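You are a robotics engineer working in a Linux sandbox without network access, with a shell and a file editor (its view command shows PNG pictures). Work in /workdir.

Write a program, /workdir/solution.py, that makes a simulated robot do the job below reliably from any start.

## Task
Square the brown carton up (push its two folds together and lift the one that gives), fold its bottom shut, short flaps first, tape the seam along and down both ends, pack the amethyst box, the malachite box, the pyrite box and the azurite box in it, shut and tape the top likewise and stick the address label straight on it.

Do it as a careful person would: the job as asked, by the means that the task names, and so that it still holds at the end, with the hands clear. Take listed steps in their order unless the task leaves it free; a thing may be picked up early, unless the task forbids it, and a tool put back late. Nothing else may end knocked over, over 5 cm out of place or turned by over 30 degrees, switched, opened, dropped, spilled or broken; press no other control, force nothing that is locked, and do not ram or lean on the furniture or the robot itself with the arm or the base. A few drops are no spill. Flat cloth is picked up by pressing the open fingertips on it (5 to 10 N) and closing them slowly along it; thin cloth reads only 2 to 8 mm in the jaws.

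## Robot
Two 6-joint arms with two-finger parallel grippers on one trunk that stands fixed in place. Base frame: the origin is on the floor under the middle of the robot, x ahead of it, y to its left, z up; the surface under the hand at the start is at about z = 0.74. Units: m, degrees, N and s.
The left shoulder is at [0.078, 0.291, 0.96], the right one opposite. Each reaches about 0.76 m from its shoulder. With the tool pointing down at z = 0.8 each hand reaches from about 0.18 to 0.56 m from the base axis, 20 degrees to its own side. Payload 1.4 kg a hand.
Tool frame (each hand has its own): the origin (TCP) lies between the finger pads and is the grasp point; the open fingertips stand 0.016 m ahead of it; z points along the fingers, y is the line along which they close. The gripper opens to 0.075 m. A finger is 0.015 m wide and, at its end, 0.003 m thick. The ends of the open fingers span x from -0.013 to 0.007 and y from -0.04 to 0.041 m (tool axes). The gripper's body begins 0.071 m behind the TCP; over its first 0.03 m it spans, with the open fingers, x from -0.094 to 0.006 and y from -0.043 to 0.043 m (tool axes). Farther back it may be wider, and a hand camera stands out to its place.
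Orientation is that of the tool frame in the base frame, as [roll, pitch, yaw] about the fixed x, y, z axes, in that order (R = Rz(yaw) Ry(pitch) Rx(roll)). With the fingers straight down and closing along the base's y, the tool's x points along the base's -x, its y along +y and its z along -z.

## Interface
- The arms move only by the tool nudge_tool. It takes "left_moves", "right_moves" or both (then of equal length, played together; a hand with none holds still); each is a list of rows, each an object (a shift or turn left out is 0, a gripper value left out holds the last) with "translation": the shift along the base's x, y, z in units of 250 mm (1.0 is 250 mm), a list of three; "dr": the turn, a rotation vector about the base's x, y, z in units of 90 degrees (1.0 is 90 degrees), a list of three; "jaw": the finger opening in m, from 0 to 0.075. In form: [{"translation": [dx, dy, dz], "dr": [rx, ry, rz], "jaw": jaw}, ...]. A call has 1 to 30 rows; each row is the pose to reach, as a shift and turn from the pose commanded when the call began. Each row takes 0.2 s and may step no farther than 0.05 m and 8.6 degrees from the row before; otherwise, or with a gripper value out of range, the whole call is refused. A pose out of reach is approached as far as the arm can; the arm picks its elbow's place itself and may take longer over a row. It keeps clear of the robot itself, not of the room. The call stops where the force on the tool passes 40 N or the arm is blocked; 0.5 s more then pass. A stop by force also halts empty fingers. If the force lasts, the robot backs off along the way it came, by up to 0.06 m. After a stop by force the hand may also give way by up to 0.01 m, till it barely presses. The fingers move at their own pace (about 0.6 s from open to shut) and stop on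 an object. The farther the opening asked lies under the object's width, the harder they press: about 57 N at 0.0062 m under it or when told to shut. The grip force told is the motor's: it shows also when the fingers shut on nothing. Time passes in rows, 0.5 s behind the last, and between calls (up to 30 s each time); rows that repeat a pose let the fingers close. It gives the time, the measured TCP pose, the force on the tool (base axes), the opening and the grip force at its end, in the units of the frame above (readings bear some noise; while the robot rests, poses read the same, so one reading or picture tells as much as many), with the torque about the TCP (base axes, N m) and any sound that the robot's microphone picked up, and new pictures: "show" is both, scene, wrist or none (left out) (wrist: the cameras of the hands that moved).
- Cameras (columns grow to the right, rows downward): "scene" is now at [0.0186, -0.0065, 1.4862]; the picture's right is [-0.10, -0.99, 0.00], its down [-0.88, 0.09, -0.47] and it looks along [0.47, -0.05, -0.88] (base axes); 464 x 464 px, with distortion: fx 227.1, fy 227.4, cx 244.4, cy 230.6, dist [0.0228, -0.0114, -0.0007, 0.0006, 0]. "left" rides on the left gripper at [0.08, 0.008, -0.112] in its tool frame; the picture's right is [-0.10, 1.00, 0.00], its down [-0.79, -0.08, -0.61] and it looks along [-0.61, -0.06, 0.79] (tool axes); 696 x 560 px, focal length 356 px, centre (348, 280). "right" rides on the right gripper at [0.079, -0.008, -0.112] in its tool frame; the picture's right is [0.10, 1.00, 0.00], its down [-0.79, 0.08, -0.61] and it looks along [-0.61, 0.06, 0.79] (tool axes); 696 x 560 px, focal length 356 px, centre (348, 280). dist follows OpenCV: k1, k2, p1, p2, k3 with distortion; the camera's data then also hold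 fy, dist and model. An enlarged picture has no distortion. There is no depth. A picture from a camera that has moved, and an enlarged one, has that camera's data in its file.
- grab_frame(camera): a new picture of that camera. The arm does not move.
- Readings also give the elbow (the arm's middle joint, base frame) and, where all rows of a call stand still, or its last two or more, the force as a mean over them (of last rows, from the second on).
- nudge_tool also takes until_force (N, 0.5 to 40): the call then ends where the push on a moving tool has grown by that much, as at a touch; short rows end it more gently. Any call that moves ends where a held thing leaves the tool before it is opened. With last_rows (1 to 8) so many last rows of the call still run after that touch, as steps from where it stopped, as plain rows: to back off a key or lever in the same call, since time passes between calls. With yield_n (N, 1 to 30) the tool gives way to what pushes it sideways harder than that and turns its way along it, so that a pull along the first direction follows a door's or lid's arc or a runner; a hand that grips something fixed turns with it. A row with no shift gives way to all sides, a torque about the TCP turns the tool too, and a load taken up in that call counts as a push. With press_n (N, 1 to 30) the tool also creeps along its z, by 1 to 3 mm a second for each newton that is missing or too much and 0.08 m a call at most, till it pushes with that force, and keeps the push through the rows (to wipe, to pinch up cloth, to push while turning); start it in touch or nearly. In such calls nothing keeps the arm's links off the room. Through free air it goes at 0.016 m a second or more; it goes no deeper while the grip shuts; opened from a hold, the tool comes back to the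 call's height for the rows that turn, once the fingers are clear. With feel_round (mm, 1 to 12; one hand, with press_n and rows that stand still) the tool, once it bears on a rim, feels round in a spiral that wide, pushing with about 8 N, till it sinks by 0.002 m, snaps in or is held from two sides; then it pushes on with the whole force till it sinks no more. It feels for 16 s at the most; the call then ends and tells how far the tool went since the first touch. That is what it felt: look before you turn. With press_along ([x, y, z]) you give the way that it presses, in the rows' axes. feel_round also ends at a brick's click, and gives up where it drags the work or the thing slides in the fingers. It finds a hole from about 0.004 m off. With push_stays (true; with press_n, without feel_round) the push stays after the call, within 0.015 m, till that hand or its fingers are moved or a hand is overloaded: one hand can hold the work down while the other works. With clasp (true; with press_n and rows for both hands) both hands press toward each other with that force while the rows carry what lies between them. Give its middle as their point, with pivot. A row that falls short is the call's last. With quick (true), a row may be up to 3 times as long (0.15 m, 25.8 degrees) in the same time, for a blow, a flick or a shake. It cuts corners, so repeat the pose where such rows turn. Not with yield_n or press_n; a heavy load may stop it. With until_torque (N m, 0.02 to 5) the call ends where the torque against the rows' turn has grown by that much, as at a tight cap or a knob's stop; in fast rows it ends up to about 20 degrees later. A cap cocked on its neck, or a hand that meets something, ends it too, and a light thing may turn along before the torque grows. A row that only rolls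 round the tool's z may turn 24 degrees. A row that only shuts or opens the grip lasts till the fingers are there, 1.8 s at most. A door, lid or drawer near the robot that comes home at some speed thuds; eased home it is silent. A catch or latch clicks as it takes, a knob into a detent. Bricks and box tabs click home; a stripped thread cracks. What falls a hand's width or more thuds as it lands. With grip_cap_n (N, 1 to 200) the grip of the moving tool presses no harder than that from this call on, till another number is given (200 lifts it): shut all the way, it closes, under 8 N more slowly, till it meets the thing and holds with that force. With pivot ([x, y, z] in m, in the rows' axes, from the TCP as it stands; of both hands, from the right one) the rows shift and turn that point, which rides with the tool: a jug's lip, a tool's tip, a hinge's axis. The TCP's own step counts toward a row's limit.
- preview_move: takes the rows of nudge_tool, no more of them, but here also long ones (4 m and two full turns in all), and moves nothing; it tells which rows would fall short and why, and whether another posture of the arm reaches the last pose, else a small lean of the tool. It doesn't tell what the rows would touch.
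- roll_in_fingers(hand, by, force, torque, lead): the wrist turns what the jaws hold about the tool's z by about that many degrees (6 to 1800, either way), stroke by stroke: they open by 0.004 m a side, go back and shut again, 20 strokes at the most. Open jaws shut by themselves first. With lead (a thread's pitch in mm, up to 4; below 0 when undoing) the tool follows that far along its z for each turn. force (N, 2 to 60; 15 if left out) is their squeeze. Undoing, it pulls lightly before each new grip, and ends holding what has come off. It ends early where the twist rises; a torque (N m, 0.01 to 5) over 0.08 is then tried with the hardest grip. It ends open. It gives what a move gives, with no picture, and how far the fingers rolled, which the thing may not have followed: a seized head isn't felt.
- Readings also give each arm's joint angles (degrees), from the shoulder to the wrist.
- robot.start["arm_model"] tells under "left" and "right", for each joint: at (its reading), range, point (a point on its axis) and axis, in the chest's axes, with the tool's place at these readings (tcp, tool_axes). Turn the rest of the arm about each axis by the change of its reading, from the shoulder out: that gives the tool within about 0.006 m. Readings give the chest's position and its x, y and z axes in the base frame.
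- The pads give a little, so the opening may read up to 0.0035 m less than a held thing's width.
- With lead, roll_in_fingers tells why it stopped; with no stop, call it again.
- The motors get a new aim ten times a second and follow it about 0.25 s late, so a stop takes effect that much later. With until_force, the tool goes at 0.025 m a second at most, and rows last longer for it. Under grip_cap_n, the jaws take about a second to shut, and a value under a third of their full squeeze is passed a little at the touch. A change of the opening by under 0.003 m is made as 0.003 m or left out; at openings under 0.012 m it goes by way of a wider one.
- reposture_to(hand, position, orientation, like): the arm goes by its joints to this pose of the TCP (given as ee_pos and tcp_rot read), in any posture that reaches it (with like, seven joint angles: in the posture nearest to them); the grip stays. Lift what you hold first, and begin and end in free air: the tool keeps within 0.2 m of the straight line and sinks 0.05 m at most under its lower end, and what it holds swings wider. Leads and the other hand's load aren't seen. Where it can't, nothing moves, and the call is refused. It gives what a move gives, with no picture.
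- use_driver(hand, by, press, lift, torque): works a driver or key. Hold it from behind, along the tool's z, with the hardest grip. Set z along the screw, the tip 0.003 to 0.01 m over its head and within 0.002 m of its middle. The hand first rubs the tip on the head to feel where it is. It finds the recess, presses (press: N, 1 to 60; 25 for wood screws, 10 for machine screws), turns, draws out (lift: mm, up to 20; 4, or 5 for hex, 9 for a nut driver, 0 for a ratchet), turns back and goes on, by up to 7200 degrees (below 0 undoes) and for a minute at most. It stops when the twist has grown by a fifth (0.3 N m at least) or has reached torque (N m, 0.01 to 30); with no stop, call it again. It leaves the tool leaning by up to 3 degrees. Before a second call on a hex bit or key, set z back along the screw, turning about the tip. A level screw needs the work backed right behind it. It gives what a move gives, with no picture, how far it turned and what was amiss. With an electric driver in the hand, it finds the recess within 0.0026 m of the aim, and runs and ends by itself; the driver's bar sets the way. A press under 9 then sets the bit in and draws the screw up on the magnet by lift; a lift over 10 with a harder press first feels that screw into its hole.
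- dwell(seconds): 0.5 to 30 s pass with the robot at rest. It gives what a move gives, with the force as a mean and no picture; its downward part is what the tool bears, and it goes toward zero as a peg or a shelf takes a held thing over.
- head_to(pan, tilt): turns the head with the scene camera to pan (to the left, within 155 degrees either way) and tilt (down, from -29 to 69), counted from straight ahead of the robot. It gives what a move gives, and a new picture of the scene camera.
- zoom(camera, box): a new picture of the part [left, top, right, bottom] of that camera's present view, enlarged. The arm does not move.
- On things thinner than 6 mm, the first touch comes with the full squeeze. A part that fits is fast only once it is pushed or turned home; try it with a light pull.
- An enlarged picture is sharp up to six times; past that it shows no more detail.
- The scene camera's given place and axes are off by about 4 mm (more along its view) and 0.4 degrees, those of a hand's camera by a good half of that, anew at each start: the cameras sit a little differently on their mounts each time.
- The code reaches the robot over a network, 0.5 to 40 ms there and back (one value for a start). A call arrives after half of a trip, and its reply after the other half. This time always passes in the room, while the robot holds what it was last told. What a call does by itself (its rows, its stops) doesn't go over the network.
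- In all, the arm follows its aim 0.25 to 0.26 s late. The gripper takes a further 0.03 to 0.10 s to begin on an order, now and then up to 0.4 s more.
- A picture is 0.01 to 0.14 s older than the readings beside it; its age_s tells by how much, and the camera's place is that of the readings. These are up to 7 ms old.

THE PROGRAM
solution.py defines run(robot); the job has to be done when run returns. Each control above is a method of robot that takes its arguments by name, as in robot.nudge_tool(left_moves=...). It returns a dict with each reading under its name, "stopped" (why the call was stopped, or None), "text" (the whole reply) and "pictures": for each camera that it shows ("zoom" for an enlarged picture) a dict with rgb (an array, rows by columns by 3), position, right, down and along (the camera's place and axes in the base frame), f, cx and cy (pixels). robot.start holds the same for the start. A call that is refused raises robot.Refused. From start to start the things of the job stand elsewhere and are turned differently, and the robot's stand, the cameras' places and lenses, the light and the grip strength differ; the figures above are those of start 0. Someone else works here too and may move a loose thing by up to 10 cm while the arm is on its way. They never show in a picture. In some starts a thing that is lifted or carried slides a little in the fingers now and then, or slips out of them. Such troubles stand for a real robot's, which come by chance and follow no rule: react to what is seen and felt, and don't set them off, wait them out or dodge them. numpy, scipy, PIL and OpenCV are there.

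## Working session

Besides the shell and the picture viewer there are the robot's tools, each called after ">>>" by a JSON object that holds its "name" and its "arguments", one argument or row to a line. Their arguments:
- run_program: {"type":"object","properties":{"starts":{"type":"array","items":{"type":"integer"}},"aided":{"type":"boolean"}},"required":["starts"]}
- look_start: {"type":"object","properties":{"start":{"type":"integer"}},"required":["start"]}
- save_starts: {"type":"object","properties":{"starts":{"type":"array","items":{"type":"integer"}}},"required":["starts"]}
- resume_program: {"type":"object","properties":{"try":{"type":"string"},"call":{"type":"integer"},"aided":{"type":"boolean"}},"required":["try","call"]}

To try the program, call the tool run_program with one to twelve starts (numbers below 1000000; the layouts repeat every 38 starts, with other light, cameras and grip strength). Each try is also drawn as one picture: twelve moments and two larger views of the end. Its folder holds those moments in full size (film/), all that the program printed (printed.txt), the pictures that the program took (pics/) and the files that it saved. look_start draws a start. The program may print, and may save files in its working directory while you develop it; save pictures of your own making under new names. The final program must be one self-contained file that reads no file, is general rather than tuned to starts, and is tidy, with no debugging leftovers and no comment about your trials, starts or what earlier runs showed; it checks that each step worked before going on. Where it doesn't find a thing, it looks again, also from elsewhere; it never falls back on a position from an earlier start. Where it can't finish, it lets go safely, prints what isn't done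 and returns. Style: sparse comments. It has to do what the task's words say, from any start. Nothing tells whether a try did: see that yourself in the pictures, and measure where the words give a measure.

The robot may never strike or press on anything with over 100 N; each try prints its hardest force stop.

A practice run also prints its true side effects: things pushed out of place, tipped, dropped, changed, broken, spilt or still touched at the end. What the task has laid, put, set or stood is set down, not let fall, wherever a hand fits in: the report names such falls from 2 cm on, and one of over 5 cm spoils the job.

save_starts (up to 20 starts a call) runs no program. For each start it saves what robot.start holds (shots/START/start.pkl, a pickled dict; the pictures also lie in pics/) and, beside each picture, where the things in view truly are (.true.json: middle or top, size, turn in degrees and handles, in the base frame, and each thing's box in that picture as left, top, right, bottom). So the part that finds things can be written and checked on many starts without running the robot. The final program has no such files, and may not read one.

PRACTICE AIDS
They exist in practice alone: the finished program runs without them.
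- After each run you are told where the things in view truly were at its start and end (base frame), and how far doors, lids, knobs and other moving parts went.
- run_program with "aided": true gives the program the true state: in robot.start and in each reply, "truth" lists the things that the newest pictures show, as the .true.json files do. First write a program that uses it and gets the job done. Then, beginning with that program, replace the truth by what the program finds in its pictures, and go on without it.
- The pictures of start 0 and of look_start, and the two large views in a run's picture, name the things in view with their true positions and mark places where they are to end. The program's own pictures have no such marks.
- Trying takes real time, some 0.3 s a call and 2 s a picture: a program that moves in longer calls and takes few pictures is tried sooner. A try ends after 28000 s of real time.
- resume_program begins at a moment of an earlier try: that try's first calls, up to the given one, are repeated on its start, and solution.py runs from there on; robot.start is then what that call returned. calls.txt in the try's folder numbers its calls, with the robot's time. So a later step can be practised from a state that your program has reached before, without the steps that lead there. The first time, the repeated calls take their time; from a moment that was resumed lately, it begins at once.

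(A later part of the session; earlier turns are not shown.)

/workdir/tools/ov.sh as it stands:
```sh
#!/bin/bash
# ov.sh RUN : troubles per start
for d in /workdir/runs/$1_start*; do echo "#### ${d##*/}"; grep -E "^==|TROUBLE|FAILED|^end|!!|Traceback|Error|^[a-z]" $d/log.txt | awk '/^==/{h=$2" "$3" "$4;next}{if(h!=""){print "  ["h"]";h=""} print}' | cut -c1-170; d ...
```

>>> {"name": "run_program", "arguments": {
  "starts": [338,339,340,341,310,319,326,311,331,322,451,328],
  "aided": true
}}

```text
start 338: the program ran to its end; ended at 1025 s after 673 calls; force stops 0; side effects: none; picture: runs/127_start338/film.png
truly, at the start (base frame, m): brown carton middle [0.456, -0.227, 0.742], turned -76.0 degrees; amethyst box middle [0.484, 0.016, 0.757], turned -49.0 degrees; malachite box middle [0.4, 0.151, 0.757], turned 49.0 degrees; pyrite box middle [0.494, 0.102, 0.757], turned 165.0 degrees; azurite box middle [0.497, 0.212, 0.757], turned 86.0 degrees; address label middle [0.656, -0.002, 0.815], turned -96.0 degrees; brown carton left bottom flap middle [0.37, -0.213, 0.748], turned to 0.0 degrees (shut 90.0, open 0.0); brown carton front bottom flap middle [0.375, -0.248, 0.742], turned to 0.0 degrees (shut 90.0, open 0.0); brown carton left wall middle [0.447, -0.193, 0.748], turned to 2.0 degrees (shut 90.0, open 0.0); brown carton left top flap middle [0.525, -0.173, 0.748], turned to 0.0 degrees (shut 90.0, open 0.0); brown carton front top flap middle [0.537, -0.206, 0.742], turned to 0.0 degrees (shut 90.0, open 0.0); brown carton back bottom flap middle [0.41, -0.383, 0.751], turned to 0.0 degrees (shut 90.0, open 0.0); brown carton back wall middle [0.491, -0.363, 0.751], turned to 178.0 degrees (shut 90.0, open 0.0)
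truly, at the end (base frame, m): brown carton middle [0.377, -0.097, 0.79], turned 117.0 degrees; amethyst box middle [0.407, 0.321, 0.757], turned 3.0 degrees; malachite box middle [0.421, -0.103, 0.767], turned 28.0 degrees; pyrite box middle [0.375, 0.267, 0.771], turned -168.0 degrees; azurite box middle [0.4, -0.057, 0.772], turned 28.0 degrees; address label middle [0.656, -0.002, 0.815], turned -96.0 degrees; red tape gun middle [0.532, -0.503, 0.769], turned 44.0 degrees; brown carton front top flap middle [0.378, -0.097, 0.874], turned to 0.8 degrees (shut 90.0, open 0.0)
truly, parts that move: brown carton left bottom flap turns from 90 (shut) to 0 (open) degrees: 0 at the start, -0.4 to 164.1 on the way, 94.2 at the end; brown carton front bottom flap turns from 90 (shut) to 0 (open) degrees: 0 at the start, 0 to 90.4 on the way, 90.3 at the end; brown carton left wall turns from 90 (shut) to 0 (open) degrees: 2 at the start, 2 to 135 on the way, 88.8 at the end; brown carton left top flap turns from 90 (shut) to 0 (open) degrees: 0 at the start, 0 to 0 on the way, -0 at the end; brown carton front top flap turns from 90 (shut) to 0 (open) degrees: 0 at the start, -0.1 to 6.3 on the way, 0.8 at the end; brown carton back bottom flap turns from 90 (shut) to 0 (open) degrees: 0 at the start, -7.1 to 91.2 on the way, 90.8 at the end; brown carton back wall turns from 90 (shut) to 0 (open) degrees: 178 at the start, 45 to 178 on the way, 91.2 at the end; brown carton back top flap turns from 90 (shut) to 0 (open) degrees: 0 at the start, -4.9 to 4 on the way, 0 at the end

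start 339: the program ran to its end; ended at 1527 s after 841 calls; force stops 0; side effects: none; picture: runs/127_start339/film.png
truly, at the start (base frame, m): brown carton middle [0.4, -0.017, 0.742], turned -71.0 degrees; amethyst box middle [0.355, 0.256, 0.757], turned 6.0 degrees; brown carton inside top [0.36, -0.031, 0.813], turned -71.0 degrees; malachite box middle [0.332, 0.358, 0.757], turned -85.0 degrees; pyrite box middle [0.376, 0.175, 0.757], turned -104.0 degrees; azurite box middle [0.461, 0.388, 0.757], turned -137.0 degrees; address label middle [0.565, 0.253, 0.815], turned -101.0 degrees; brown carton left bottom flap middle [0.313, -0.011, 0.748], turned to 0.0 degrees (shut 90.0, open 0.0); brown carton front bottom flap middle [0.321, -0.045, 0.742], turned to 0.0 degrees (shut 90.0, open 0.0); brown carton left wall middle [0.388, 0.016, 0.748], turned to 2.0 degrees (shut 90.0, open 0.0); brown carton back bottom flap middle [0.367, -0.177, 0.751], turned to 0.0 degrees (shut 90.0, open 0.0); brown carton left top flap middle [0.463, 0.043, 0.748], turned to 0.0 degrees (shut 90.0, open 0.0); brown carton back wall middle [0.446, -0.149, 0.751], turned to 178.0 degrees (shut 90.0, open 0.0); brown carton front top flap middle [0.479, 0.011, 0.742], turned to 0.0 degrees (shut 90.0, open 0.0); label feeder middle [0.59, 0.247, 0.777], turned -101.0 degrees; brown carton back top flap middle [0.525, -0.121, 0.751], turned to 0.0 degrees (shut 90.0, open 0.0)
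truly, at the end (base frame, m): brown carton middle [0.442, -0.053, 0.79], turned -85.0 degrees; address label middle [0.402, -0.075, 0.84], turned -174.0 degrees; red tape gun middle [0.45, -0.36, 0.769], turned 33.0 degrees; brown carton right wall middle [0.38, -0.168, 0.79], turned to 87.8 degrees (shut 90.0, open 0.0); brown carton right top flap middle [0.376, -0.134, 0.827], turned to 101.2 degrees (shut 90.0, open 0.0)
truly, parts that move: brown carton left bottom flap turns from 90 (shut) to 0 (open) degrees: 0 at the start, 0 to 166.5 on the way, 89.7 at the end; brown carton front bottom flap turns from 90 (shut) to 0 (open) degrees: 0 at the start, 0 to 90.7 on the way, 90 at the end; brown carton left wall turns from 90 (shut) to 0 (open) degrees: 2 at the start, 2 to 135 on the way, 87.8 at the end; brown carton back bottom flap turns from 90 (shut) to 0 (open) degrees: 0 at the start, -17.5 to 90.7 on the way, 90 at the end; brown carton left top flap turns from 90 (shut) to 0 (open) degrees: 0 at the start, 0 to 162.3 on the way, 99.3 at the end; brown carton back wall turns from 90 (shut) to 0 (open) degrees: 178 at the start, 45 to 178 on the way, 92.2 at the end; brown carton front top flap turns from 90 (shut) to 0 (open) degrees: 0 at the start, -1 to 90.7 on the way, 90.6 at the end; brown carton back top flap turns from 90 (shut) to 0 (open) degrees: 0 at the start, -9.4 to 90.8 on the way, 90.6 at the end

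start 340: the program ran to its end; ended at 1195 s after 665 calls; force stops 0; side effects: none; picture: runs/127_start340/film.png
truly, at the start (base frame, m): brown carton middle [0.393, -0.067, 0.742], turned -80.0 degrees; amethyst box middle [0.307, 0.244, 0.757], turned 117.0 degrees; brown carton inside top [0.351, -0.074, 0.813], turned -80.0 degrees; malachite box middle [0.324, 0.379, 0.757], turned 156.0 degrees; pyrite box middle [0.394, 0.251, 0.757], turned -70.0 degrees; azurite box middle [0.498, 0.336, 0.757], turned 65.0 degrees; address label middle [0.6, 0.158, 0.815], turned -101.0 degrees; brown carton left bottom flap middle [0.308, -0.046, 0.748], turned to 0.0 degrees (shut 90.0, open 0.0); brown carton front bottom flap middle [0.31, -0.081, 0.742], turned to 0.0 degrees (shut 90.0, open 0.0); brown carton left wall middle [0.387, -0.033, 0.748], turned to 2.0 degrees (shut 90.0, open 0.0); brown carton left top flap middle [0.466, -0.019, 0.748], turned to 0.0 degrees (shut 90.0, open 0.0); brown carton front top flap middle [0.475, -0.053, 0.742], turned to 0.0 degrees (shut 90.0, open 0.0); brown carton back bottom flap middle [0.333, -0.219, 0.751], turned to 0.0 degrees (shut 90.0, open 0.0); brown carton back wall middle [0.416, -0.205, 0.751], turned to 178.0 degrees (shut 90.0, open 0.0); brown carton back top flap middle [0.499, -0.191, 0.751], turned to 0.0 degrees (shut 90.0, open 0.0); label feeder middle [0.626, 0.154, 0.777], turned -101.0 degrees
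truly, at the end (base frame, m): brown carton middle [0.434, -0.071, 0.79], turned -91.0 degrees; address label middle [0.377, -0.08, 0.84], turned 180.0 degrees; brown carton right wall middle [0.36, -0.179, 0.79], turned to 87.6 degrees (shut 90.0, open 0.0); brown carton right top flap middle [0.359, -0.144, 0.828], turned to 99.9 degrees (shut 90.0, open 0.0); red tape gun middle [0.529, -0.423, 0.769], turned 13.0 degrees
truly, parts that move: brown carton left bottom flap turns from 90 (shut) to 0 (open) degrees: 0 at the start, 0 to 166.6 on the way, 89.7 at the end; brown carton front bottom flap turns from 90 (shut) to 0 (open) degrees: 0 at the start, 0 to 90.7 on the way, 90 at the end; brown carton left wall turns from 90 (shut) to 0 (open) degrees: 2 at the start, 2 to 135 on the way, 87.6 at the end; brown carton left top flap turns from 90 (shut) to 0 (open) degrees: 0 at the start, 0 to 164.6 on the way, 100 at the end; brown carton front top flap turns from 90 (shut) to 0 (open) degrees: 0 at the start, -1.3 to 90.7 on the way, 90.6 at the end; brown carton back bottom flap turns from 90 (shut) to 0 (open) degrees: 0 at the start, -11.4 to 90.7 on the way, 90 at the end; brown carton back wall turns from 90 (shut) to 0 (open) degrees: 178 at the start, 45 to 178 on the way, 92.4 at the end; brown carton back top flap turns from 90 (shut) to 0 (open) degrees: 0 at the start, -9.8 to 90.6 on the way, 90.6 at the end

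start 341: the program ran to its end; ended at 1303 s after 724 calls; force stops 1, the hardest at 56 N; side effects: none; picture: runs/127_start341/film.png
truly, at the start (base frame, m): brown carton middle [0.505, -0.117, 0.742], turned -81.0 degrees; amethyst box middle [0.366, 0.132, 0.757], turned 6.0 degrees; brown carton inside top [0.464, -0.124, 0.813], turned -81.0 degrees; malachite box middle [0.321, 0.28, 0.757], turned -66.0 degrees; pyrite box middle [0.6, 0.045, 0.757], turned -105.0 degrees; azurite box middle [0.45, 0.21, 0.757], turned -22.0 degrees; address label middle [0.564, 0.231, 0.815], turned -111.0 degrees; red tape gun middle [0.438, -0.501, 0.769], turned 3.0 degrees; label feeder middle [0.588, 0.222, 0.777], turned -111.0 degrees; brown carton right bottom flap middle [0.453, -0.302, 0.744], turned to -0.0 degrees (shut 90.0, open 0.0); brown carton back bottom flap middle [0.444, -0.268, 0.751], turned to 0.0 degrees (shut 90.0, open 0.0); brown carton back wall middle [0.527, -0.256, 0.751], turned to 178.0 degrees (shut 90.0, open 0.0); brown carton back top flap middle [0.609, -0.243, 0.751], turned to 0.0 degrees (shut 90.0, open 0.0); brown carton left bottom flap middle [0.421, -0.095, 0.748], turned to 0.0 degrees (shut 90.0, open 0.0); brown carton left wall middle [0.5, -0.083, 0.748], turned to 2.0 degrees (shut 90.0, open 0.0); brown carton front bottom flap middle [0.422, -0.13, 0.742], turned to 0.0 degrees (shut 90.0, open 0.0)
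truly, at the end (base frame, m): address label middle [0.386, -0.069, 0.84], turned -173.0 degrees; red tape gun middle [0.432, -0.497, 0.769], turned 4.0 degrees; brown carton right top flap middle [0.365, -0.143, 0.826], turned to 103.1 degrees (shut 90.0, open 0.0)
truly, parts that move: brown carton right bottom flap turns from 90 (shut) to 0 (open) degrees: -0 at the start, -0.1 to 163 on the way, 89.7 at the end; brown carton back bottom flap turns from 90 (shut) to 0 (open) degrees: 0 at the start, -11.1 to 90.8 on the way, 90 at the end; brown carton back wall turns from 90 (shut) to 0 (open) degrees: 178 at the start, 45 to 178 on the way, 91.4 at the end; brown carton back top flap turns from 90 (shut) to 0 (open) degrees: 0 at the start, -9.2 to 91.1 on the way, 90.9 at the end; brown carton left bottom flap turns from 90 (shut) to 0 (open) degrees: 0 at the start, 0 to 167.3 on the way, 89.7 at the end; brown carton left wall turns from 90 (shut) to 0 (open) degrees: 2 at the start, 2 to 135 on the way, 88.6 at the end; brown carton front bottom flap turns from 90 (shut) to 0 (open) degrees: 0 at the start, 0 to 90.9 on the way, 90 at the end; brown carton left top flap turns from 90 (shut) to 0 (open) degrees: 0 at the start, 0 to 162.6 on the way, 100.8 at the end

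start 310: the program ran to its end; ended at 1335 s after 729 calls; force stops 0; side effects: none; picture: runs/127_start310/film.png
truly, at the start (base frame, m): brown carton middle [0.313, -0.12, 0.742], turned -81.0 degrees; amethyst box middle [0.19, 0.047, 0.757], turned -79.0 degrees; brown carton inside top [0.272, -0.126, 0.813], turned -81.0 degrees; malachite box middle [0.204, 0.197, 0.757], turned 155.0 degrees; pyrite box middle [0.31, 0.086, 0.757], turned 56.0 degrees; azurite box middle [0.32, 0.24, 0.757], turned 73.0 degrees; address label middle [0.469, 0.095, 0.815], turned -102.0 degrees; brown carton left wall middle [0.308, -0.085, 0.748], turned to 2.0 degrees (shut 90.0, open 0.0); brown carton left bottom flap middle [0.229, -0.097, 0.748], turned to 0.0 degrees (shut 90.0, open 0.0); brown carton left top flap middle [0.387, -0.073, 0.748], turned to 0.0 degrees (shut 90.0, open 0.0); brown carton front bottom flap middle [0.23, -0.132, 0.742], turned to 0.0 degrees (shut 90.0, open 0.0); brown carton front top flap middle [0.396, -0.107, 0.742], turned to 0.0 degrees (shut 90.0, open 0.0); brown carton back wall middle [0.334, -0.258, 0.751], turned to 178.0 degrees (shut 90.0, open 0.0); brown carton back bottom flap middle [0.251, -0.271, 0.751], turned to 0.0 degrees (shut 90.0, open 0.0); brown carton back top flap middle [0.417, -0.246, 0.751], turned to 0.0 degrees (shut 90.0, open 0.0); label feeder middle [0.494, 0.089, 0.777], turned -102.0 degrees
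truly, at the end (base frame, m): address label middle [0.397, -0.112, 0.84], turned -179.0 degrees; brown carton right wall middle [0.373, -0.214, 0.79], turned to 89.3 degrees (shut 90.0, open 0.0); red tape gun middle [0.466, -0.502, 0.769], turned -9.0 degrees; brown carton right top flap middle [0.373, -0.179, 0.827], turned to 101.6 degrees (shut 90.0, open 0.0); brown carton back wall middle [0.302, -0.107, 0.79], turned to 90.7 degrees (shut 90.0, open 0.0); brown carton back top flap middle [0.338, -0.107, 0.837], turned to 91.0 degrees (shut 90.0, open 0.0)
truly, parts that move: brown carton left wall turns from 90 (shut) to 0 (open) degrees: 2 at the start, 2 to 135 on the way, 89.3 at the end; brown carton left bottom flap turns from 90 (shut) to 0 (open) degrees: 0 at the start, 0 to 167.1 on the way, 89.7 at the end; brown carton left top flap turns from 90 (shut) to 0 (open) degrees: 0 at the start, 0 to 166.1 on the way, 104.7 at the end; brown carton front bottom flap turns from 90 (shut) to 0 (open) degrees: 0 at the start, 0 to 91 on the way, 90 at the end; brown carton front top flap turns from 90 (shut) to 0 (open) degrees: 0 at the start, -0.2 to 91.3 on the way, 91.2 at the end; brown carton back wall turns from 90 (shut) to 0 (open) degrees: 178 at the start, 45 to 178 on the way, 90.7 at the end; brown carton back bottom flap turns from 90 (shut) to 0 (open) degrees: 0 at the start, -13.5 to 90.9 on the way, 90 at the end; brown carton back top flap turns from 90 (shut) to 0 (open) degrees: 0 at the start, -10.7 to 91.1 on the way, 91 at the end

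start 319: the program ran to its end; ended at 1434 s after 766 calls; force stops 0; side effects: none; picture: runs/127_start319/film.png
truly, at the start (base frame, m): brown carton middle [0.442, -0.148, 0.742], turned -100.0 degrees; amethyst box middle [0.335, 0.022, 0.757], turned -85.0 degrees; brown carton inside top [0.4, -0.14, 0.813], turned -100.0 degrees; malachite box middle [0.368, 0.12, 0.757], turned -17.0 degrees; pyrite box middle [0.48, 0.015, 0.757], turned -81.0 degrees; azurite box middle [0.4, 0.223, 0.757], turned -121.0 degrees; address label middle [0.56, 0.07, 0.815], turned -90.0 degrees; brown carton front bottom flap middle [0.359, -0.133, 0.742], turned to 0.0 degrees (shut 90.0, open 0.0); brown carton left bottom flap middle [0.369, -0.099, 0.748], turned to 0.0 degrees (shut 90.0, open 0.0); brown carton back bottom flap middle [0.334, -0.27, 0.751], turned to 0.0 degrees (shut 90.0, open 0.0); brown carton left wall middle [0.448, -0.113, 0.748], turned to 2.0 degrees (shut 90.0, open 0.0); brown carton back wall middle [0.416, -0.286, 0.751], turned to 178.0 degrees (shut 90.0, open 0.0); brown carton left top flap middle [0.527, -0.128, 0.748], turned to 0.0 degrees (shut 90.0, open 0.0); brown carton front top flap middle [0.524, -0.163, 0.742], turned to 0.0 degrees (shut 90.0, open 0.0); brown carton back top flap middle [0.499, -0.301, 0.751], turned to 0.0 degrees (shut 90.0, open 0.0); label feeder middle [0.586, 0.07, 0.777], turned -90.0 degrees
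truly, at the end (base frame, m): brown carton middle [0.415, -0.138, 0.79], turned -72.0 degrees; address label middle [0.365, -0.146, 0.84], turned -160.0 degrees; brown carton right top flap middle [0.369, -0.232, 0.828], turned to 100.3 degrees (shut 90.0, open 0.0); brown carton right wall middle [0.381, -0.264, 0.79], turned to 87.4 degrees (shut 90.0, open 0.0); brown carton back wall middle [0.28, -0.188, 0.79], turned to 92.6 degrees (shut 90.0, open 0.0); brown carton back top flap middle [0.314, -0.177, 0.838], turned to 90.6 degrees (shut 90.0, open 0.0); red tape gun middle [0.458, -0.552, 0.769], turned 11.0 degrees; brown carton front top flap middle [0.381, -0.149, 0.838], turned to 90.6 degrees (shut 90.0, open 0.0); brown carton left top flap middle [0.326, -0.094, 0.828], turned to 100.3 degrees (shut 90.0, open 0.0)
truly, parts that move: brown carton front bottom flap turns from 90 (shut) to 0 (open) degrees: 0 at the start, -1.5 to 90.6 on the way, 90 at the end; brown carton left bottom flap turns from 90 (shut) to 0 (open) degrees: 0 at the start, 0 to 164.8 on the way, 89.7 at the end; brown carton back bottom flap turns from 90 (shut) to 0 (open) degrees: 0 at the start, -8.8 to 90.6 on the way, 90 at the end; brown carton left wall turns from 90 (shut) to 0 (open) degrees: 2 at the start, 2 to 135 on the way, 87.4 at the end; brown carton back wall turns from 90 (shut) to 0 (open) degrees: 178 at the start, 45 to 178 on the way, 92.6 at the end; brown carton left top flap turns from 90 (shut) to 0 (open) degrees: 0 at the start, 0 to 163.1 on the way, 100.3 at the end; brown carton front top flap turns from 90 (shut) to 0 (open) degrees: 0 at the start, -3.3 to 90.7 on the way, 90.6 at the end; brown carton back top flap turns from 90 (shut)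 to 0 (open) degrees: 0 at the start, -10.2 to 90.8 on the way, 90.6 at the end

start 326: the program ran to its end; ended at 1469 s after 763 calls; force stops 0; side effects: none; picture: runs/127_start326/film.png
truly, at the start (base frame, m): brown carton middle [0.446, -0.1, 0.742], turned -74.0 degrees; amethyst box middle [0.438, 0.069, 0.757], turned -77.0 degrees; brown carton inside top [0.406, -0.112, 0.813], turned -74.0 degrees; malachite box middle [0.414, 0.169, 0.757], turned -134.0 degrees; pyrite box middle [0.667, -0.058, 0.757], turned -108.0 degrees; azurite box middle [0.501, 0.22, 0.757], turned -78.0 degrees; address label middle [0.605, 0.157, 0.815], turned -119.0 degrees; brown carton left bottom flap middle [0.36, -0.088, 0.748], turned to 0.0 degrees (shut 90.0, open 0.0); brown carton front bottom flap middle [0.366, -0.123, 0.742], turned to 0.0 degrees (shut 90.0, open 0.0); brown carton left wall middle [0.437, -0.066, 0.748], turned to 2.0 degrees (shut 90.0, open 0.0); brown carton back bottom flap middle [0.403, -0.258, 0.751], turned to 0.0 degrees (shut 90.0, open 0.0); brown carton left top flap middle [0.514, -0.045, 0.748], turned to 0.0 degrees (shut 90.0, open 0.0); brown carton front top flap middle [0.527, -0.077, 0.742], turned to 0.0 degrees (shut 90.0, open 0.0); brown carton back wall middle [0.484, -0.235, 0.751], turned to 178.0 degrees (shut 90.0, open 0.0); brown carton back top flap middle [0.565, -0.212, 0.751], turned to 0.0 degrees (shut 90.0, open 0.0); label feeder middle [0.627, 0.145, 0.777], turned -119.0 degrees
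truly, at the end (base frame, m): address label middle [0.408, -0.107, 0.84], turned 179.0 degrees; brown carton right top flap middle [0.385, -0.173, 0.827], turned to 101.2 degrees (shut 90.0, open 0.0); brown carton back wall middle [0.314, -0.104, 0.79], turned to 91.7 degrees (shut 90.0, open 0.0); brown carton back top flap middle [0.35, -0.103, 0.838], turned to 90.8 degrees (shut 90.0, open 0.0)
truly, parts that move: brown carton left bottom flap turns from 90 (shut) to 0 (open) degrees: 0 at the start, 0 to 166.2 on the way, 89.7 at the end; brown carton front bottom flap turns from 90 (shut) to 0 (open) degrees: 0 at the start, 0 to 90.9 on the way, 90 at the end; brown carton left wall turns from 90 (shut) to 0 (open) degrees: 2 at the start, 2 to 135 on the way, 88.3 at the end; brown carton back bottom flap turns from 90 (shut) to 0 (open) degrees: 0 at the start, -10.6 to 90.8 on the way, 90 at the end; brown carton left top flap turns from 90 (shut) to 0 (open) degrees: 0 at the start, 0 to 164.8 on the way, 100.5 at the end; brown carton front top flap turns from 90 (shut) to 0 (open) degrees: 0 at the start, -0.3 to 90.8 on the way, 90.8 at the end; brown carton back wall turns from 90 (shut) to 0 (open) degrees: 178 at the start, 45 to 178 on the way, 91.7 at the end; brown carton back top flap turns from 90 (shut) to 0 (open) degrees: 0 at the start, -8 to 90.8 on the way, 90.8 at the end

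start 311: the program ran to its end; ended at 1388 s after 729 calls; force stops 0; side effects: none; picture: runs/127_start311/film.png
truly, at the start (base frame, m): amethyst box middle [0.317, 0.057, 0.757], turned 73.0 degrees; brown carton inside top [0.517, -0.192, 0.813], turned 103.0 degrees; malachite box middle [0.416, 0.266, 0.757], turned 102.0 degrees; pyrite box middle [0.625, -0.034, 0.757], turned -27.0 degrees; azurite box middle [0.45, 0.116, 0.757], turned 156.0 degrees; address label middle [0.581, 0.079, 0.815], turned -86.0 degrees; brown carton back top flap middle [0.362, -0.085, 0.751], turned to 0.0 degrees (shut 90.0, open 0.0); brown carton right top flap middle [0.358, -0.05, 0.744], turned to -0.0 degrees (shut 90.0, open 0.0); brown carton front top flap middle [0.394, -0.221, 0.742], turned to 0.0 degrees (shut 90.0, open 0.0); brown carton back wall middle [0.444, -0.066, 0.751], turned to 178.0 degrees (shut 90.0, open 0.0); brown carton left top flap middle [0.406, -0.254, 0.748], turned to 0.0 degrees (shut 90.0, open 0.0); brown carton right wall middle [0.435, -0.031, 0.744], turned to 2.0 degrees (shut 90.0, open 0.0); brown carton left wall middle [0.484, -0.236, 0.748], turned to 2.0 degrees (shut 90.0, open 0.0); brown carton back bottom flap middle [0.525, -0.046, 0.751], turned to 0.0 degrees (shut 90.0, open 0.0); brown carton right bottom flap middle [0.513, -0.013, 0.744], turned to -0.0 degrees (shut 90.0, open 0.0); brown carton front bottom flap middle [0.558, -0.182, 0.742], turned to 0.0 degrees (shut 90.0, open 0.0)
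truly, at the end (base frame, m): brown carton middle [0.294, -0.158, 0.79], turned 116.0 degrees; address label middle [0.351, -0.13, 0.839], turned -154.0 degrees; brown carton left top flap middle [0.391, -0.192, 0.826], turned to 102.7 degrees (shut 90.0, open 0.0); brown carton left wall middle [0.406, -0.224, 0.79], turned to 91.0 degrees (shut 90.0, open 0.0); brown carton front top flap middle [0.326, -0.142, 0.837], turned to 91.0 degrees (shut 90.0, open 0.0); red tape gun middle [0.494, -0.497, 0.769], turned 42.0 degrees
truly, parts that move: brown carton back top flap turns from 90 (shut) to 0 (open) degrees: 0 at the start, -12.8 to 91.1 on the way, 91 at the end; brown carton right top flap turns from 90 (shut) to 0 (open) degrees: -0 at the start, -0 to 166.4 on the way, 103.7 at the end; brown carton front top flap turns from 90 (shut) to 0 (open) degrees: 0 at the start, -9.7 to 91.3 on the way, 91 at the end; brown carton back wall turns from 90 (shut) to 0 (open) degrees: 178 at the start, 45 to 178 on the way, 89 at the end; brown carton left top flap turns from 90 (shut) to 0 (open) degrees: 0 at the start, 0 to 165.1 on the way, 102.7 at the end; brown carton right wall turns from 90 (shut) to 0 (open) degrees: 2 at the start, 2 to 94.6 on the way, 91 at the end; brown carton left wall turns from 90 (shut) to 0 (open) degrees: 2 at the start, 2 to 135 on the way, 91 at the end; brown carton back bottom flap turns from 90 (shut) to 0 (open) degrees: 0 at the start, -1.5 to 91.1 on the way, 90 at the end

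start 331: the program ran to its end; ended at 1240 s after 674 calls; force stops 0; side effects: none; picture: runs/127_start331/film.png
truly, at the start (base frame, m): brown carton middle [0.43, -0.085, 0.742], turned -90.0 degrees; amethyst box middle [0.287, 0.134, 0.757], turned -54.0 degrees; brown carton inside top [0.387, -0.085, 0.813], turned -90.0 degrees; malachite box middle [0.615, 0.052, 0.757], turned -106.0 degrees; pyrite box middle [0.299, 0.28, 0.757], turned -34.0 degrees; azurite box middle [0.47, 0.208, 0.757], turned 158.0 degrees; address label middle [0.56, 0.17, 0.815], turned -90.0 degrees; red tape gun middle [0.464, -0.456, 0.769], turned 10.0 degrees; brown carton right bottom flap middle [0.35, -0.26, 0.744], turned to -0.0 degrees (shut 90.0, open 0.0); brown carton back bottom flap middle [0.346, -0.225, 0.751], turned to 0.0 degrees (shut 90.0, open 0.0); label feeder middle [0.586, 0.17, 0.777], turned -90.0 degrees; brown carton right wall middle [0.429, -0.26, 0.744], turned to 2.0 degrees (shut 90.0, open 0.0); brown carton left bottom flap middle [0.35, -0.05, 0.748], turned to 0.0 degrees (shut 90.0, open 0.0); brown carton back wall middle [0.43, -0.225, 0.751], turned to 178.0 degrees (shut 90.0, open 0.0); brown carton left wall middle [0.43, -0.05, 0.748], turned to 2.0 degrees (shut 90.0, open 0.0); brown carton front bottom flap middle [0.346, -0.085, 0.742], turned to 0.0 degrees (shut 90.0, open 0.0)
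truly, at the end (base frame, m): address label middle [0.402, -0.063, 0.84], turned 178.0 degrees; red tape gun middle [0.461, -0.458, 0.769], turned 11.0 degrees; brown carton right wall middle [0.377, -0.169, 0.79], turned to 89.4 degrees (shut 90.0, open 0.0); brown carton right top flap middle [0.377, -0.134, 0.832], turned to 93.3 degrees (shut 90.0, open 0.0)
truly, parts that move: brown carton right bottom flap turns from 90 (shut) to 0 (open) degrees: -0 at the start, -0 to 163.3 on the way, 89.7 at the end; brown carton back bottom flap turns from 90 (shut) to 0 (open) degrees: 0 at the start, -8 to 90.1 on the way, 90 at the end; brown carton right wall turns from 90 (shut) to 0 (open) degrees: 2 at the start, 2 to 135 on the way, 89.4 at the end; brown carton left bottom flap turns from 90 (shut) to 0 (open) degrees: 0 at the start, 0 to 164.4 on the way, 89.7 at the end; brown carton back wall turns from 90 (shut) to 0 (open) degrees: 178 at the start, 45 to 178 on the way, 90.6 at the end; brown carton left wall turns from 90 (shut) to 0 (open) degrees: 2 at the start, 2 to 135 on the way, 89.4 at the end; brown carton front bottom flap turns from 90 (shut) to 0 (open) degrees: 0 at the start, -0.7 to 91 on the way, 90 at the end; brown carton left top flap turns from 90 (shut) to 0 (open) degrees: 0 at the start, 0 to 162.6 on the way, 98.6 at the end

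start 322: the program ran to its end; ended at 1353 s after 723 calls; force stops 0; side effects: none; picture: runs/127_start322/film.png
truly, at the start (base frame, m): brown carton middle [0.43, -0.135, 0.742], turned -90.0 degrees; amethyst box middle [0.468, 0.256, 0.757], turned 0.0 degrees; brown carton inside top [0.387, -0.135, 0.813], turned -90.0 degrees; malachite box middle [0.389, 0.128, 0.757], turned 64.0 degrees; pyrite box middle [0.597, -0.036, 0.757], turned -70.0 degrees; azurite box middle [0.346, 0.264, 0.757], turned -10.0 degrees; address label middle [0.56, 0.12, 0.815], turned -90.0 degrees; brown carton left bottom flap middle [0.35, -0.1, 0.748], turned to 0.0 degrees (shut 90.0, open 0.0); brown carton front bottom flap middle [0.346, -0.135, 0.742], turned to 0.0 degrees (shut 90.0, open 0.0); brown carton left wall middle [0.43, -0.1, 0.748], turned to 2.0 degrees (shut 90.0, open 0.0); brown carton left top flap middle [0.509, -0.1, 0.748], turned to 0.0 degrees (shut 90.0, open 0.0); brown carton back bottom flap middle [0.346, -0.275, 0.751], turned to 0.0 degrees (shut 90.0, open 0.0); brown carton front top flap middle [0.513, -0.135, 0.742], turned to 0.0 degrees (shut 90.0, open 0.0); brown carton back wall middle [0.43, -0.275, 0.751], turned to 178.0 degrees (shut 90.0, open 0.0); brown carton back top flap middle [0.513, -0.275, 0.751], turned to 0.0 degrees (shut 90.0, open 0.0); label feeder middle [0.586, 0.12, 0.777], turned -90.0 degrees
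truly, at the end (base frame, m): brown carton middle [0.425, -0.101, 0.79], turned -75.0 degrees; address label middle [0.387, -0.117, 0.84], turned -161.0 degrees; brown carton right wall middle [0.385, -0.224, 0.79], turned to 88.6 degrees (shut 90.0, open 0.0); brown carton right top flap middle [0.375, -0.191, 0.826], turned to 102.6 degrees (shut 90.0, open 0.0); brown carton back wall middle [0.288, -0.142, 0.79], turned to 91.4 degrees (shut 90.0, open 0.0); brown carton back top flap middle [0.322, -0.133, 0.837], turned to 90.9 degrees (shut 90.0, open 0.0); red tape gun middle [0.492, -0.506, 0.769], turned 8.0 degrees
truly, parts that move: brown carton left bottom flap turns from 90 (shut) to 0 (open) degrees: 0 at the start, 0 to 167.7 on the way, 89.7 at the end; brown carton front bottom flap turns from 90 (shut) to 0 (open) degrees: 0 at the start, 0 to 90.8 on the way, 90 at the end; brown carton left wall turns from 90 (shut) to 0 (open) degrees: 2 at the start, 2 to 135 on the way, 88.6 at the end; brown carton left top flap turns from 90 (shut) to 0 (open) degrees: 0 at the start, 0 to 166.5 on the way, 102.3 at the end; brown carton back bottom flap turns from 90 (shut) to 0 (open) degrees: 0 at the start, -11.7 to 91.4 on the way, 90 at the end; brown carton front top flap turns from 90 (shut) to 0 (open) degrees: 0 at the start, -2.2 to 91 on the way, 90.9 at the end; brown carton back wall turns from 90 (shut) to 0 (open) degrees: 178 at the start, 45 to 178 on the way, 91.4 at the end; brown carton back top flap turns from 90 (shut) to 0 (open) degrees: 0 at the start, -12.2 to 91.3 on the way, 90.9 at the end

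start 451: the program ran to its end; ended at 1451 s after 777 calls; force stops 0; side effects: none; picture: runs/127_start451/film.png
truly, at the start (base frame, m): brown carton middle [0.48, -0.085, 0.742], turned -90.0 degrees; amethyst box middle [0.655, 0.055, 0.757], turned -53.0 degrees; brown carton inside top [0.437, -0.085, 0.813], turned -90.0 degrees; malachite box middle [0.489, 0.123, 0.757], turned 15.0 degrees; pyrite box middle [0.419, 0.302, 0.757], turned -88.0 degrees; azurite box middle [0.498, 0.241, 0.757], turned -171.0 degrees; address label middle [0.61, 0.17, 0.815], turned -90.0 degrees; brown carton left bottom flap middle [0.4, -0.05, 0.748], turned to 0.0 degrees (shut 90.0, open 0.0); brown carton front bottom flap middle [0.396, -0.085, 0.742], turned to 0.0 degrees (shut 90.0, open 0.0); brown carton back bottom flap middle [0.396, -0.225, 0.751], turned to 0.0 degrees (shut 90.0, open 0.0); brown carton left wall middle [0.48, -0.05, 0.748], turned to 2.0 degrees (shut 90.0, open 0.0); brown carton back wall middle [0.48, -0.225, 0.751], turned to 178.0 degrees (shut 90.0, open 0.0); brown carton left top flap middle [0.559, -0.05, 0.748], turned to 0.0 degrees (shut 90.0, open 0.0); brown carton front top flap middle [0.563, -0.085, 0.742], turned to 0.0 degrees (shut 90.0, open 0.0); brown carton back top flap middle [0.563, -0.225, 0.751], turned to 0.0 degrees (shut 90.0, open 0.0); label feeder middle [0.636, 0.17, 0.777], turned -90.0 degrees
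truly, at the end (base frame, m): address label middle [0.417, -0.063, 0.84], turned -173.0 degrees; brown carton right wall middle [0.404, -0.166, 0.79], turned to 88.8 degrees (shut 90.0, open 0.0); red tape gun middle [0.523, -0.452, 0.769], turned 11.0 degrees; brown carton right top flap middle [0.399, -0.131, 0.827], turned to 101.4 degrees (shut 90.0, open 0.0)
truly, parts that move: brown carton left bottom flap turns from 90 (shut) to 0 (open) degrees: 0 at the start, 0 to 166.2 on the way, 89.7 at the end; brown carton front bottom flap turns from 90 (shut) to 0 (open) degrees: 0 at the start, 0 to 90.8 on the way, 90 at the end; brown carton back bottom flap turns from 90 (shut) to 0 (open) degrees: 0 at the start, -11.1 to 91.1 on the way, 90 at the end; brown carton left wall turns from 90 (shut) to 0 (open) degrees: 2 at the start, 2 to 135 on the way, 88.8 at the end; brown carton back wall turns from 90 (shut) to 0 (open) degrees: 178 at the start, 45 to 178 on the way, 91.2 at the end; brown carton left top flap turns from 90 (shut) to 0 (open) degrees: 0 at the start, 0 to 164.4 on the way, 99.8 at the end; brown carton front top flap turns from 90 (shut) to 0 (open) degrees: 0 at the start, -1 to 90.8 on the way, 89.5 at the end; brown carton back top flap turns from 90 (shut) to 0 (open) degrees: 0 at the start, -10.6 to 91.2 on the way, 90.9 at the end

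start 328: the program ran to its end; ended at 1596 s after 859 calls; force stops 0; side effects: none; picture: runs/127_start328/film.png
truly, at the start (base frame, m): brown carton middle [0.407, -0.127, 0.742], turned -84.0 degrees; amethyst box middle [0.248, 0.316, 0.757], turned -72.0 degrees; brown carton inside top [0.366, -0.131, 0.813], turned -84.0 degrees; malachite box middle [0.256, 0.211, 0.757], turned 106.0 degrees; pyrite box middle [0.358, 0.106, 0.757], turned 151.0 degrees; azurite box middle [0.251, 0.088, 0.757], turned 54.0 degrees; address label middle [0.516, 0.072, 0.815], turned -72.0 degrees; brown carton left bottom flap middle [0.324, -0.1, 0.748], turned to 0.0 degrees (shut 90.0, open 0.0); brown carton front bottom flap middle [0.324, -0.136, 0.742], turned to 0.0 degrees (shut 90.0, open 0.0); brown carton left wall middle [0.404, -0.092, 0.748], turned to 2.0 degrees (shut 90.0, open 0.0); brown carton back bottom flap middle [0.339, -0.275, 0.751], turned to 0.0 degrees (shut 90.0, open 0.0); brown carton left top flap middle [0.483, -0.083, 0.748], turned to 0.0 degrees (shut 90.0, open 0.0); brown carton front top flap middle [0.491, -0.118, 0.742], turned to 0.0 degrees (shut 90.0, open 0.0); brown carton back wall middle [0.423, -0.266, 0.751], turned to 178.0 degrees (shut 90.0, open 0.0); label feeder middle [0.54, 0.08, 0.777], turned -72.0 degrees; brown carton back top flap middle [0.506, -0.257, 0.751], turned to 0.0 degrees (shut 90.0, open 0.0)
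truly, at the end (base frame, m): brown carton middle [0.5, -0.161, 0.79], turned -73.0 degrees; address label middle [0.463, -0.192, 0.84], turned -169.0 degrees; red tape gun middle [0.374, -0.467, 0.769], turned 19.0 degrees; brown carton back wall middle [0.365, -0.209, 0.79], turned to 92.6 degrees (shut 90.0, open 0.0); brown carton back top flap middle [0.399, -0.199, 0.838], turned to 90.6 degrees (shut 90.0, open 0.0); brown carton right top flap middle [0.453, -0.254, 0.827], turned to 101.7 degrees (shut 90.0, open 0.0); brown carton right wall middle [0.465, -0.287, 0.79], turned to 87.4 degrees (shut 90.0, open 0.0)
truly, parts that move: brown carton left bottom flap turns from 90 (shut) to 0 (open) degrees: 0 at the start, 0 to 168.7 on the way, 89.7 at the end; brown carton front bottom flap turns from 90 (shut) to 0 (open) degrees: 0 at the start, 0 to 90.7 on the way, 90 at the end; brown carton left wall turns from 90 (shut) to 0 (open) degrees: 2 at the start, 2 to 135 on the way, 87.4 at the end; brown carton back bottom flap turns from 90 (shut) to 0 (open) degrees: 0 at the start, -10.6 to 90.7 on the way, 90 at the end; brown carton left top flap turns from 90 (shut) to 0 (open) degrees: 0 at the start, 0 to 162.3 on the way, 98.5 at the end; brown carton front top flap turns from 90 (shut) to 0 (open) degrees: 0 at the start, -0.6 to 90.6 on the way, 90.5 at the end; brown carton back wall turns from 90 (shut) to 0 (open) degrees: 178 at the start, 45 to 178 on the way, 92.6 at the end; brown carton back top flap turns from 90 (shut) to 0 (open) degrees: 0 at the start, -8.3 to 90.7 on the way, 90.6 at the end
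```

```bash
cd /workdir && bash tools/ov.sh 127 && grep -h "   stuck" runs/127_start*/log.txt
```

```text
#### 127_start310
  [2 square_up t=17.3]
   !! reach take_box<clear_boxes<come_to_folds<push_open<squ left -1 [ 51.  32. 120.  34.  77.  63.]
   !! reach settle<take_box<clear_boxes<come_to_folds<push_o left -1 [ 51.  32. 120.  34.  77.  63.]
   !! reach take_box<clear_boxes<come_to_folds<push_open<squ left 1 [ 51.  30. 120.  37.  77.  63.]
  TROUBLE: a move ended early: stopped in row 22 (left hand): the held thing left the tool; the commanded pose is now the measured one
  [10 pack t=663.8]
  TROUBLE: a move ended early: stopped in row 5 (left hand): the held thing left the tool; the commanded pose is now the measured one
  [17 return_gun t=1311.5]
end 1334.6  W? B?/90/?/? T?/102/?/91
#### 127_start311
  [2 square_up t=17.2]
   !! reach put_box<clear_boxes<come_to_folds<push_open<squa left 1 [  2.  13. 147.   6.  90.   2.]
   !! reach grip<put_box<clear_boxes<come_to_folds<push_open left 1 [  2.  13. 147.   6.  90.   2.]
   !! reach put_box<clear_boxes<come_to_folds<push_open<squa left 0 [  2.  10. 146.  10.  90.   2.]
  [3 stand_up t=235.6]
   !! reach raise_up<stand_up left 1 [ 72.  23. 151. -70. 102. -66.]
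  [17 return_gun t=1386.5]
end 1387.5  y116 t90 W91 B90/?/?/? T103/?/91/?
#### 127_start319
  [2 square_up t=15.8]
  TROUBLE: the fingers do not get round the amethyst box
  [12 fold_long_flaps t=880.3]
   !! reach fold_long_flaps right 0 [-15.  44. 138. -49.   2.  51.]
   !! reach fold_long_flaps right 1 [-15.  41. 134. -24.   3.  36.]
  [13 tape_end t=955.9]
  TROUBLE: a move ended early: stopped in row 23 (right hand): the held thing left the tool; the commanded pose is now the measured one
  [17 return_gun t=1411.5]
end 1433.5 C[348 -163 790] y-72 t90 W? B?/?/?/90 T100/100/91/91
#### 127_start322
  [6 tape_end t=320.9]
  TROUBLE: a move ended early: stopped in row 18 (right hand): the held thing left the tool; the commanded pose is now the measured one
  [17 return_gun t=1329.6]
end 1352.7 C[356 -122 790] y-75 t90 W? B?/90/?/90 T?/103/?/91
#### 127_start326
  [2 square_up t=16.4]
  TROUBLE: the amethyst box has moved
  TROUBLE: a move ended early: stopped in row 8 (left hand): the held thing left the tool; the commanded pose is now the measured one
  [15 tape_end t=1117.0]
  TROUBLE: a move ended early: stopped in row 19 (right hand): the held thing left the tool; the commanded pose is now the measured one
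  TROUBLE: a move ended early: stopped in row 27 (right hand): the held thing left the tool; the commanded pose is now the measured one
  [17 return_gun t=1444.6]
end 1468.8 C[386 -102 790] y-90 t90 W? B?/?/?/? T?/?/?/91
#### 127_start328
  [15 tape_end t=1145.8]
  TROUBLE: a move ended early: stopped in row 29 (right hand): the held thing left the tool; the commanded pose is now the measured one
  TROUBLE: a move ended early: stopped in row 2 (right hand): the held thing left the tool; the commanded pose is now the measured one
  [17 return_gun t=1574.0]
end 1595.6 C[432 -185 790] y-73 t90 W? B?/?/?/90 T?/102/?/91
#### 127_start331
  [17 return_gun t=1217.7]
end 1240.4  y-91 t90 W? B?/?/?/? T?/93/?/?
#### 127_start338
  [2 square_up t=16.5]
  TROUBLE: a move ended early: stopped in row 5 (left hand): the held thing left the tool; the commanded pose is now the measured one
  TROUBLE: a move ended early: stopped in row 10 (left hand): the held thing left the tool; the commanded pose is now the measured one
  TROUBLE: not found: pyrite
  [6 tape_end t=411.2]
  TROUBLE: a move ended early: stopped in row 5 (right hand): the held thing left the tool; the commanded pose is now the measured one
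  [10 pack t=716.9]
  TROUBLE: the pyrite box cannot be reached
  TROUBLE: the pyrite box cannot be reached
  TROUBLE: the pyrite box does not stay put
  TROUBLE: the pyrite box does not stay put
  TROUBLE: the pyrite box cannot be reached
  TROUBLE: the pyrite box does not stay put
  TROUBLE: the pyrite box cannot be reached
  TROUBLE: the pyrite box cannot be reached
FAILED Trouble('gave up')
#### 127_start339
  [2 square_up t=16.3]
   !! reach push_open<square_up right -4 [-11.  19. 143.  15.  64.   6.]
   !! reach push_open<square_up right -4 [-11.  21. 143.  13.  64.   6.]
   !! reach push_open<square_up right -2 [-10.  24. 143.  10.  64.   7.]
   !! reach give_up<push_open<square_up right -3 [-10.  21. 143.  12.  64.   7.]
  TROUBLE: a finger slipped off its fold
   !! reach draw_back<try_to<let_go_safely<recover right -2 [-10.  20. 143.  14.  64.   7.]
   !! reach grip<draw_back<try_to<let_go_safely<recover right -1 [-10.  18. 143.  15.  64.   7.]
  [6 tape_end t=335.2]
  TROUBLE: a move ended early: stopped in row 26 (right hand): the held thing left the tool; the commanded pose is now the measured one
  TROUBLE: a move ended early: stopped in row 12 (right hand): the held thing left the tool; the commanded pose is now the measured one
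  [17 return_gun t=1504.4]
end 1527.4  y-85 t90 W? B?/?/?/? T?/101/?/?
#### 127_start340
  [3 stand_up t=77.3]
   !! reach raise_up<stand_up left -1 [ 79.  13. 156. -58. 122. -61.]
  [17 return_gun t=1172.2]
end 1194.8  y-91 t90 W? B?/90/?/? T?/100/?/?
#### 127_start341
  [2 square_up t=15.1]
  TROUBLE: a move ended early: stopped in row 1 (left hand): the force on the tool passed its limit at 56 N (the readings are from after the stop); the commanded pose is 
  [10 pack t=642.2]
  TROUBLE: a move ended early: stopped in row 5 (left hand): the held thing left the tool; the commanded pose is now the measured one
  [17 return_gun t=1280.4]
end 1303.2  y-87 t90 W? B?/?/?/? T?/103/?/?
#### 127_start451
  [2 square_up t=17.0]
  TROUBLE: a move ended early: stopped in row 14 (right hand): the held thing left the tool; the commanded pose is now the measured one
  [6 tape_end t=316.4]
  TROUBLE: a move ended early: stopped in row 30 (right hand): the held thing left the tool; the commanded pose is now the measured one
  [13 tape_end t=1080.2]
  TROUBLE: a move ended early: stopped in row 8 (right hand): the held thing left the tool; the commanded pose is now the measured one
  [17 return_gun t=1427.5]
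end 1450.5  y-83 t90 W? B?/?/?/? T?/101/?/?
   stuck ('[23 -7 27]', -90)
   stuck ('[-10 -2 27]', -90)
   stuck ('[16 16 27]', -89)
   stuck ('[30 4 27]', -86)
   stuck ('[21 -3 27]', 89)
   stuck ('[29 -8 27]', -97)
   stuck ('[22 2 27]', 89)
   stuck ('[31 -14 27]', -88)
   stuck ('[13 -7 27]', 90)
   stuck ('[24 2 27]', -86)
   stuck ('[24 -2 27]', -89)
```

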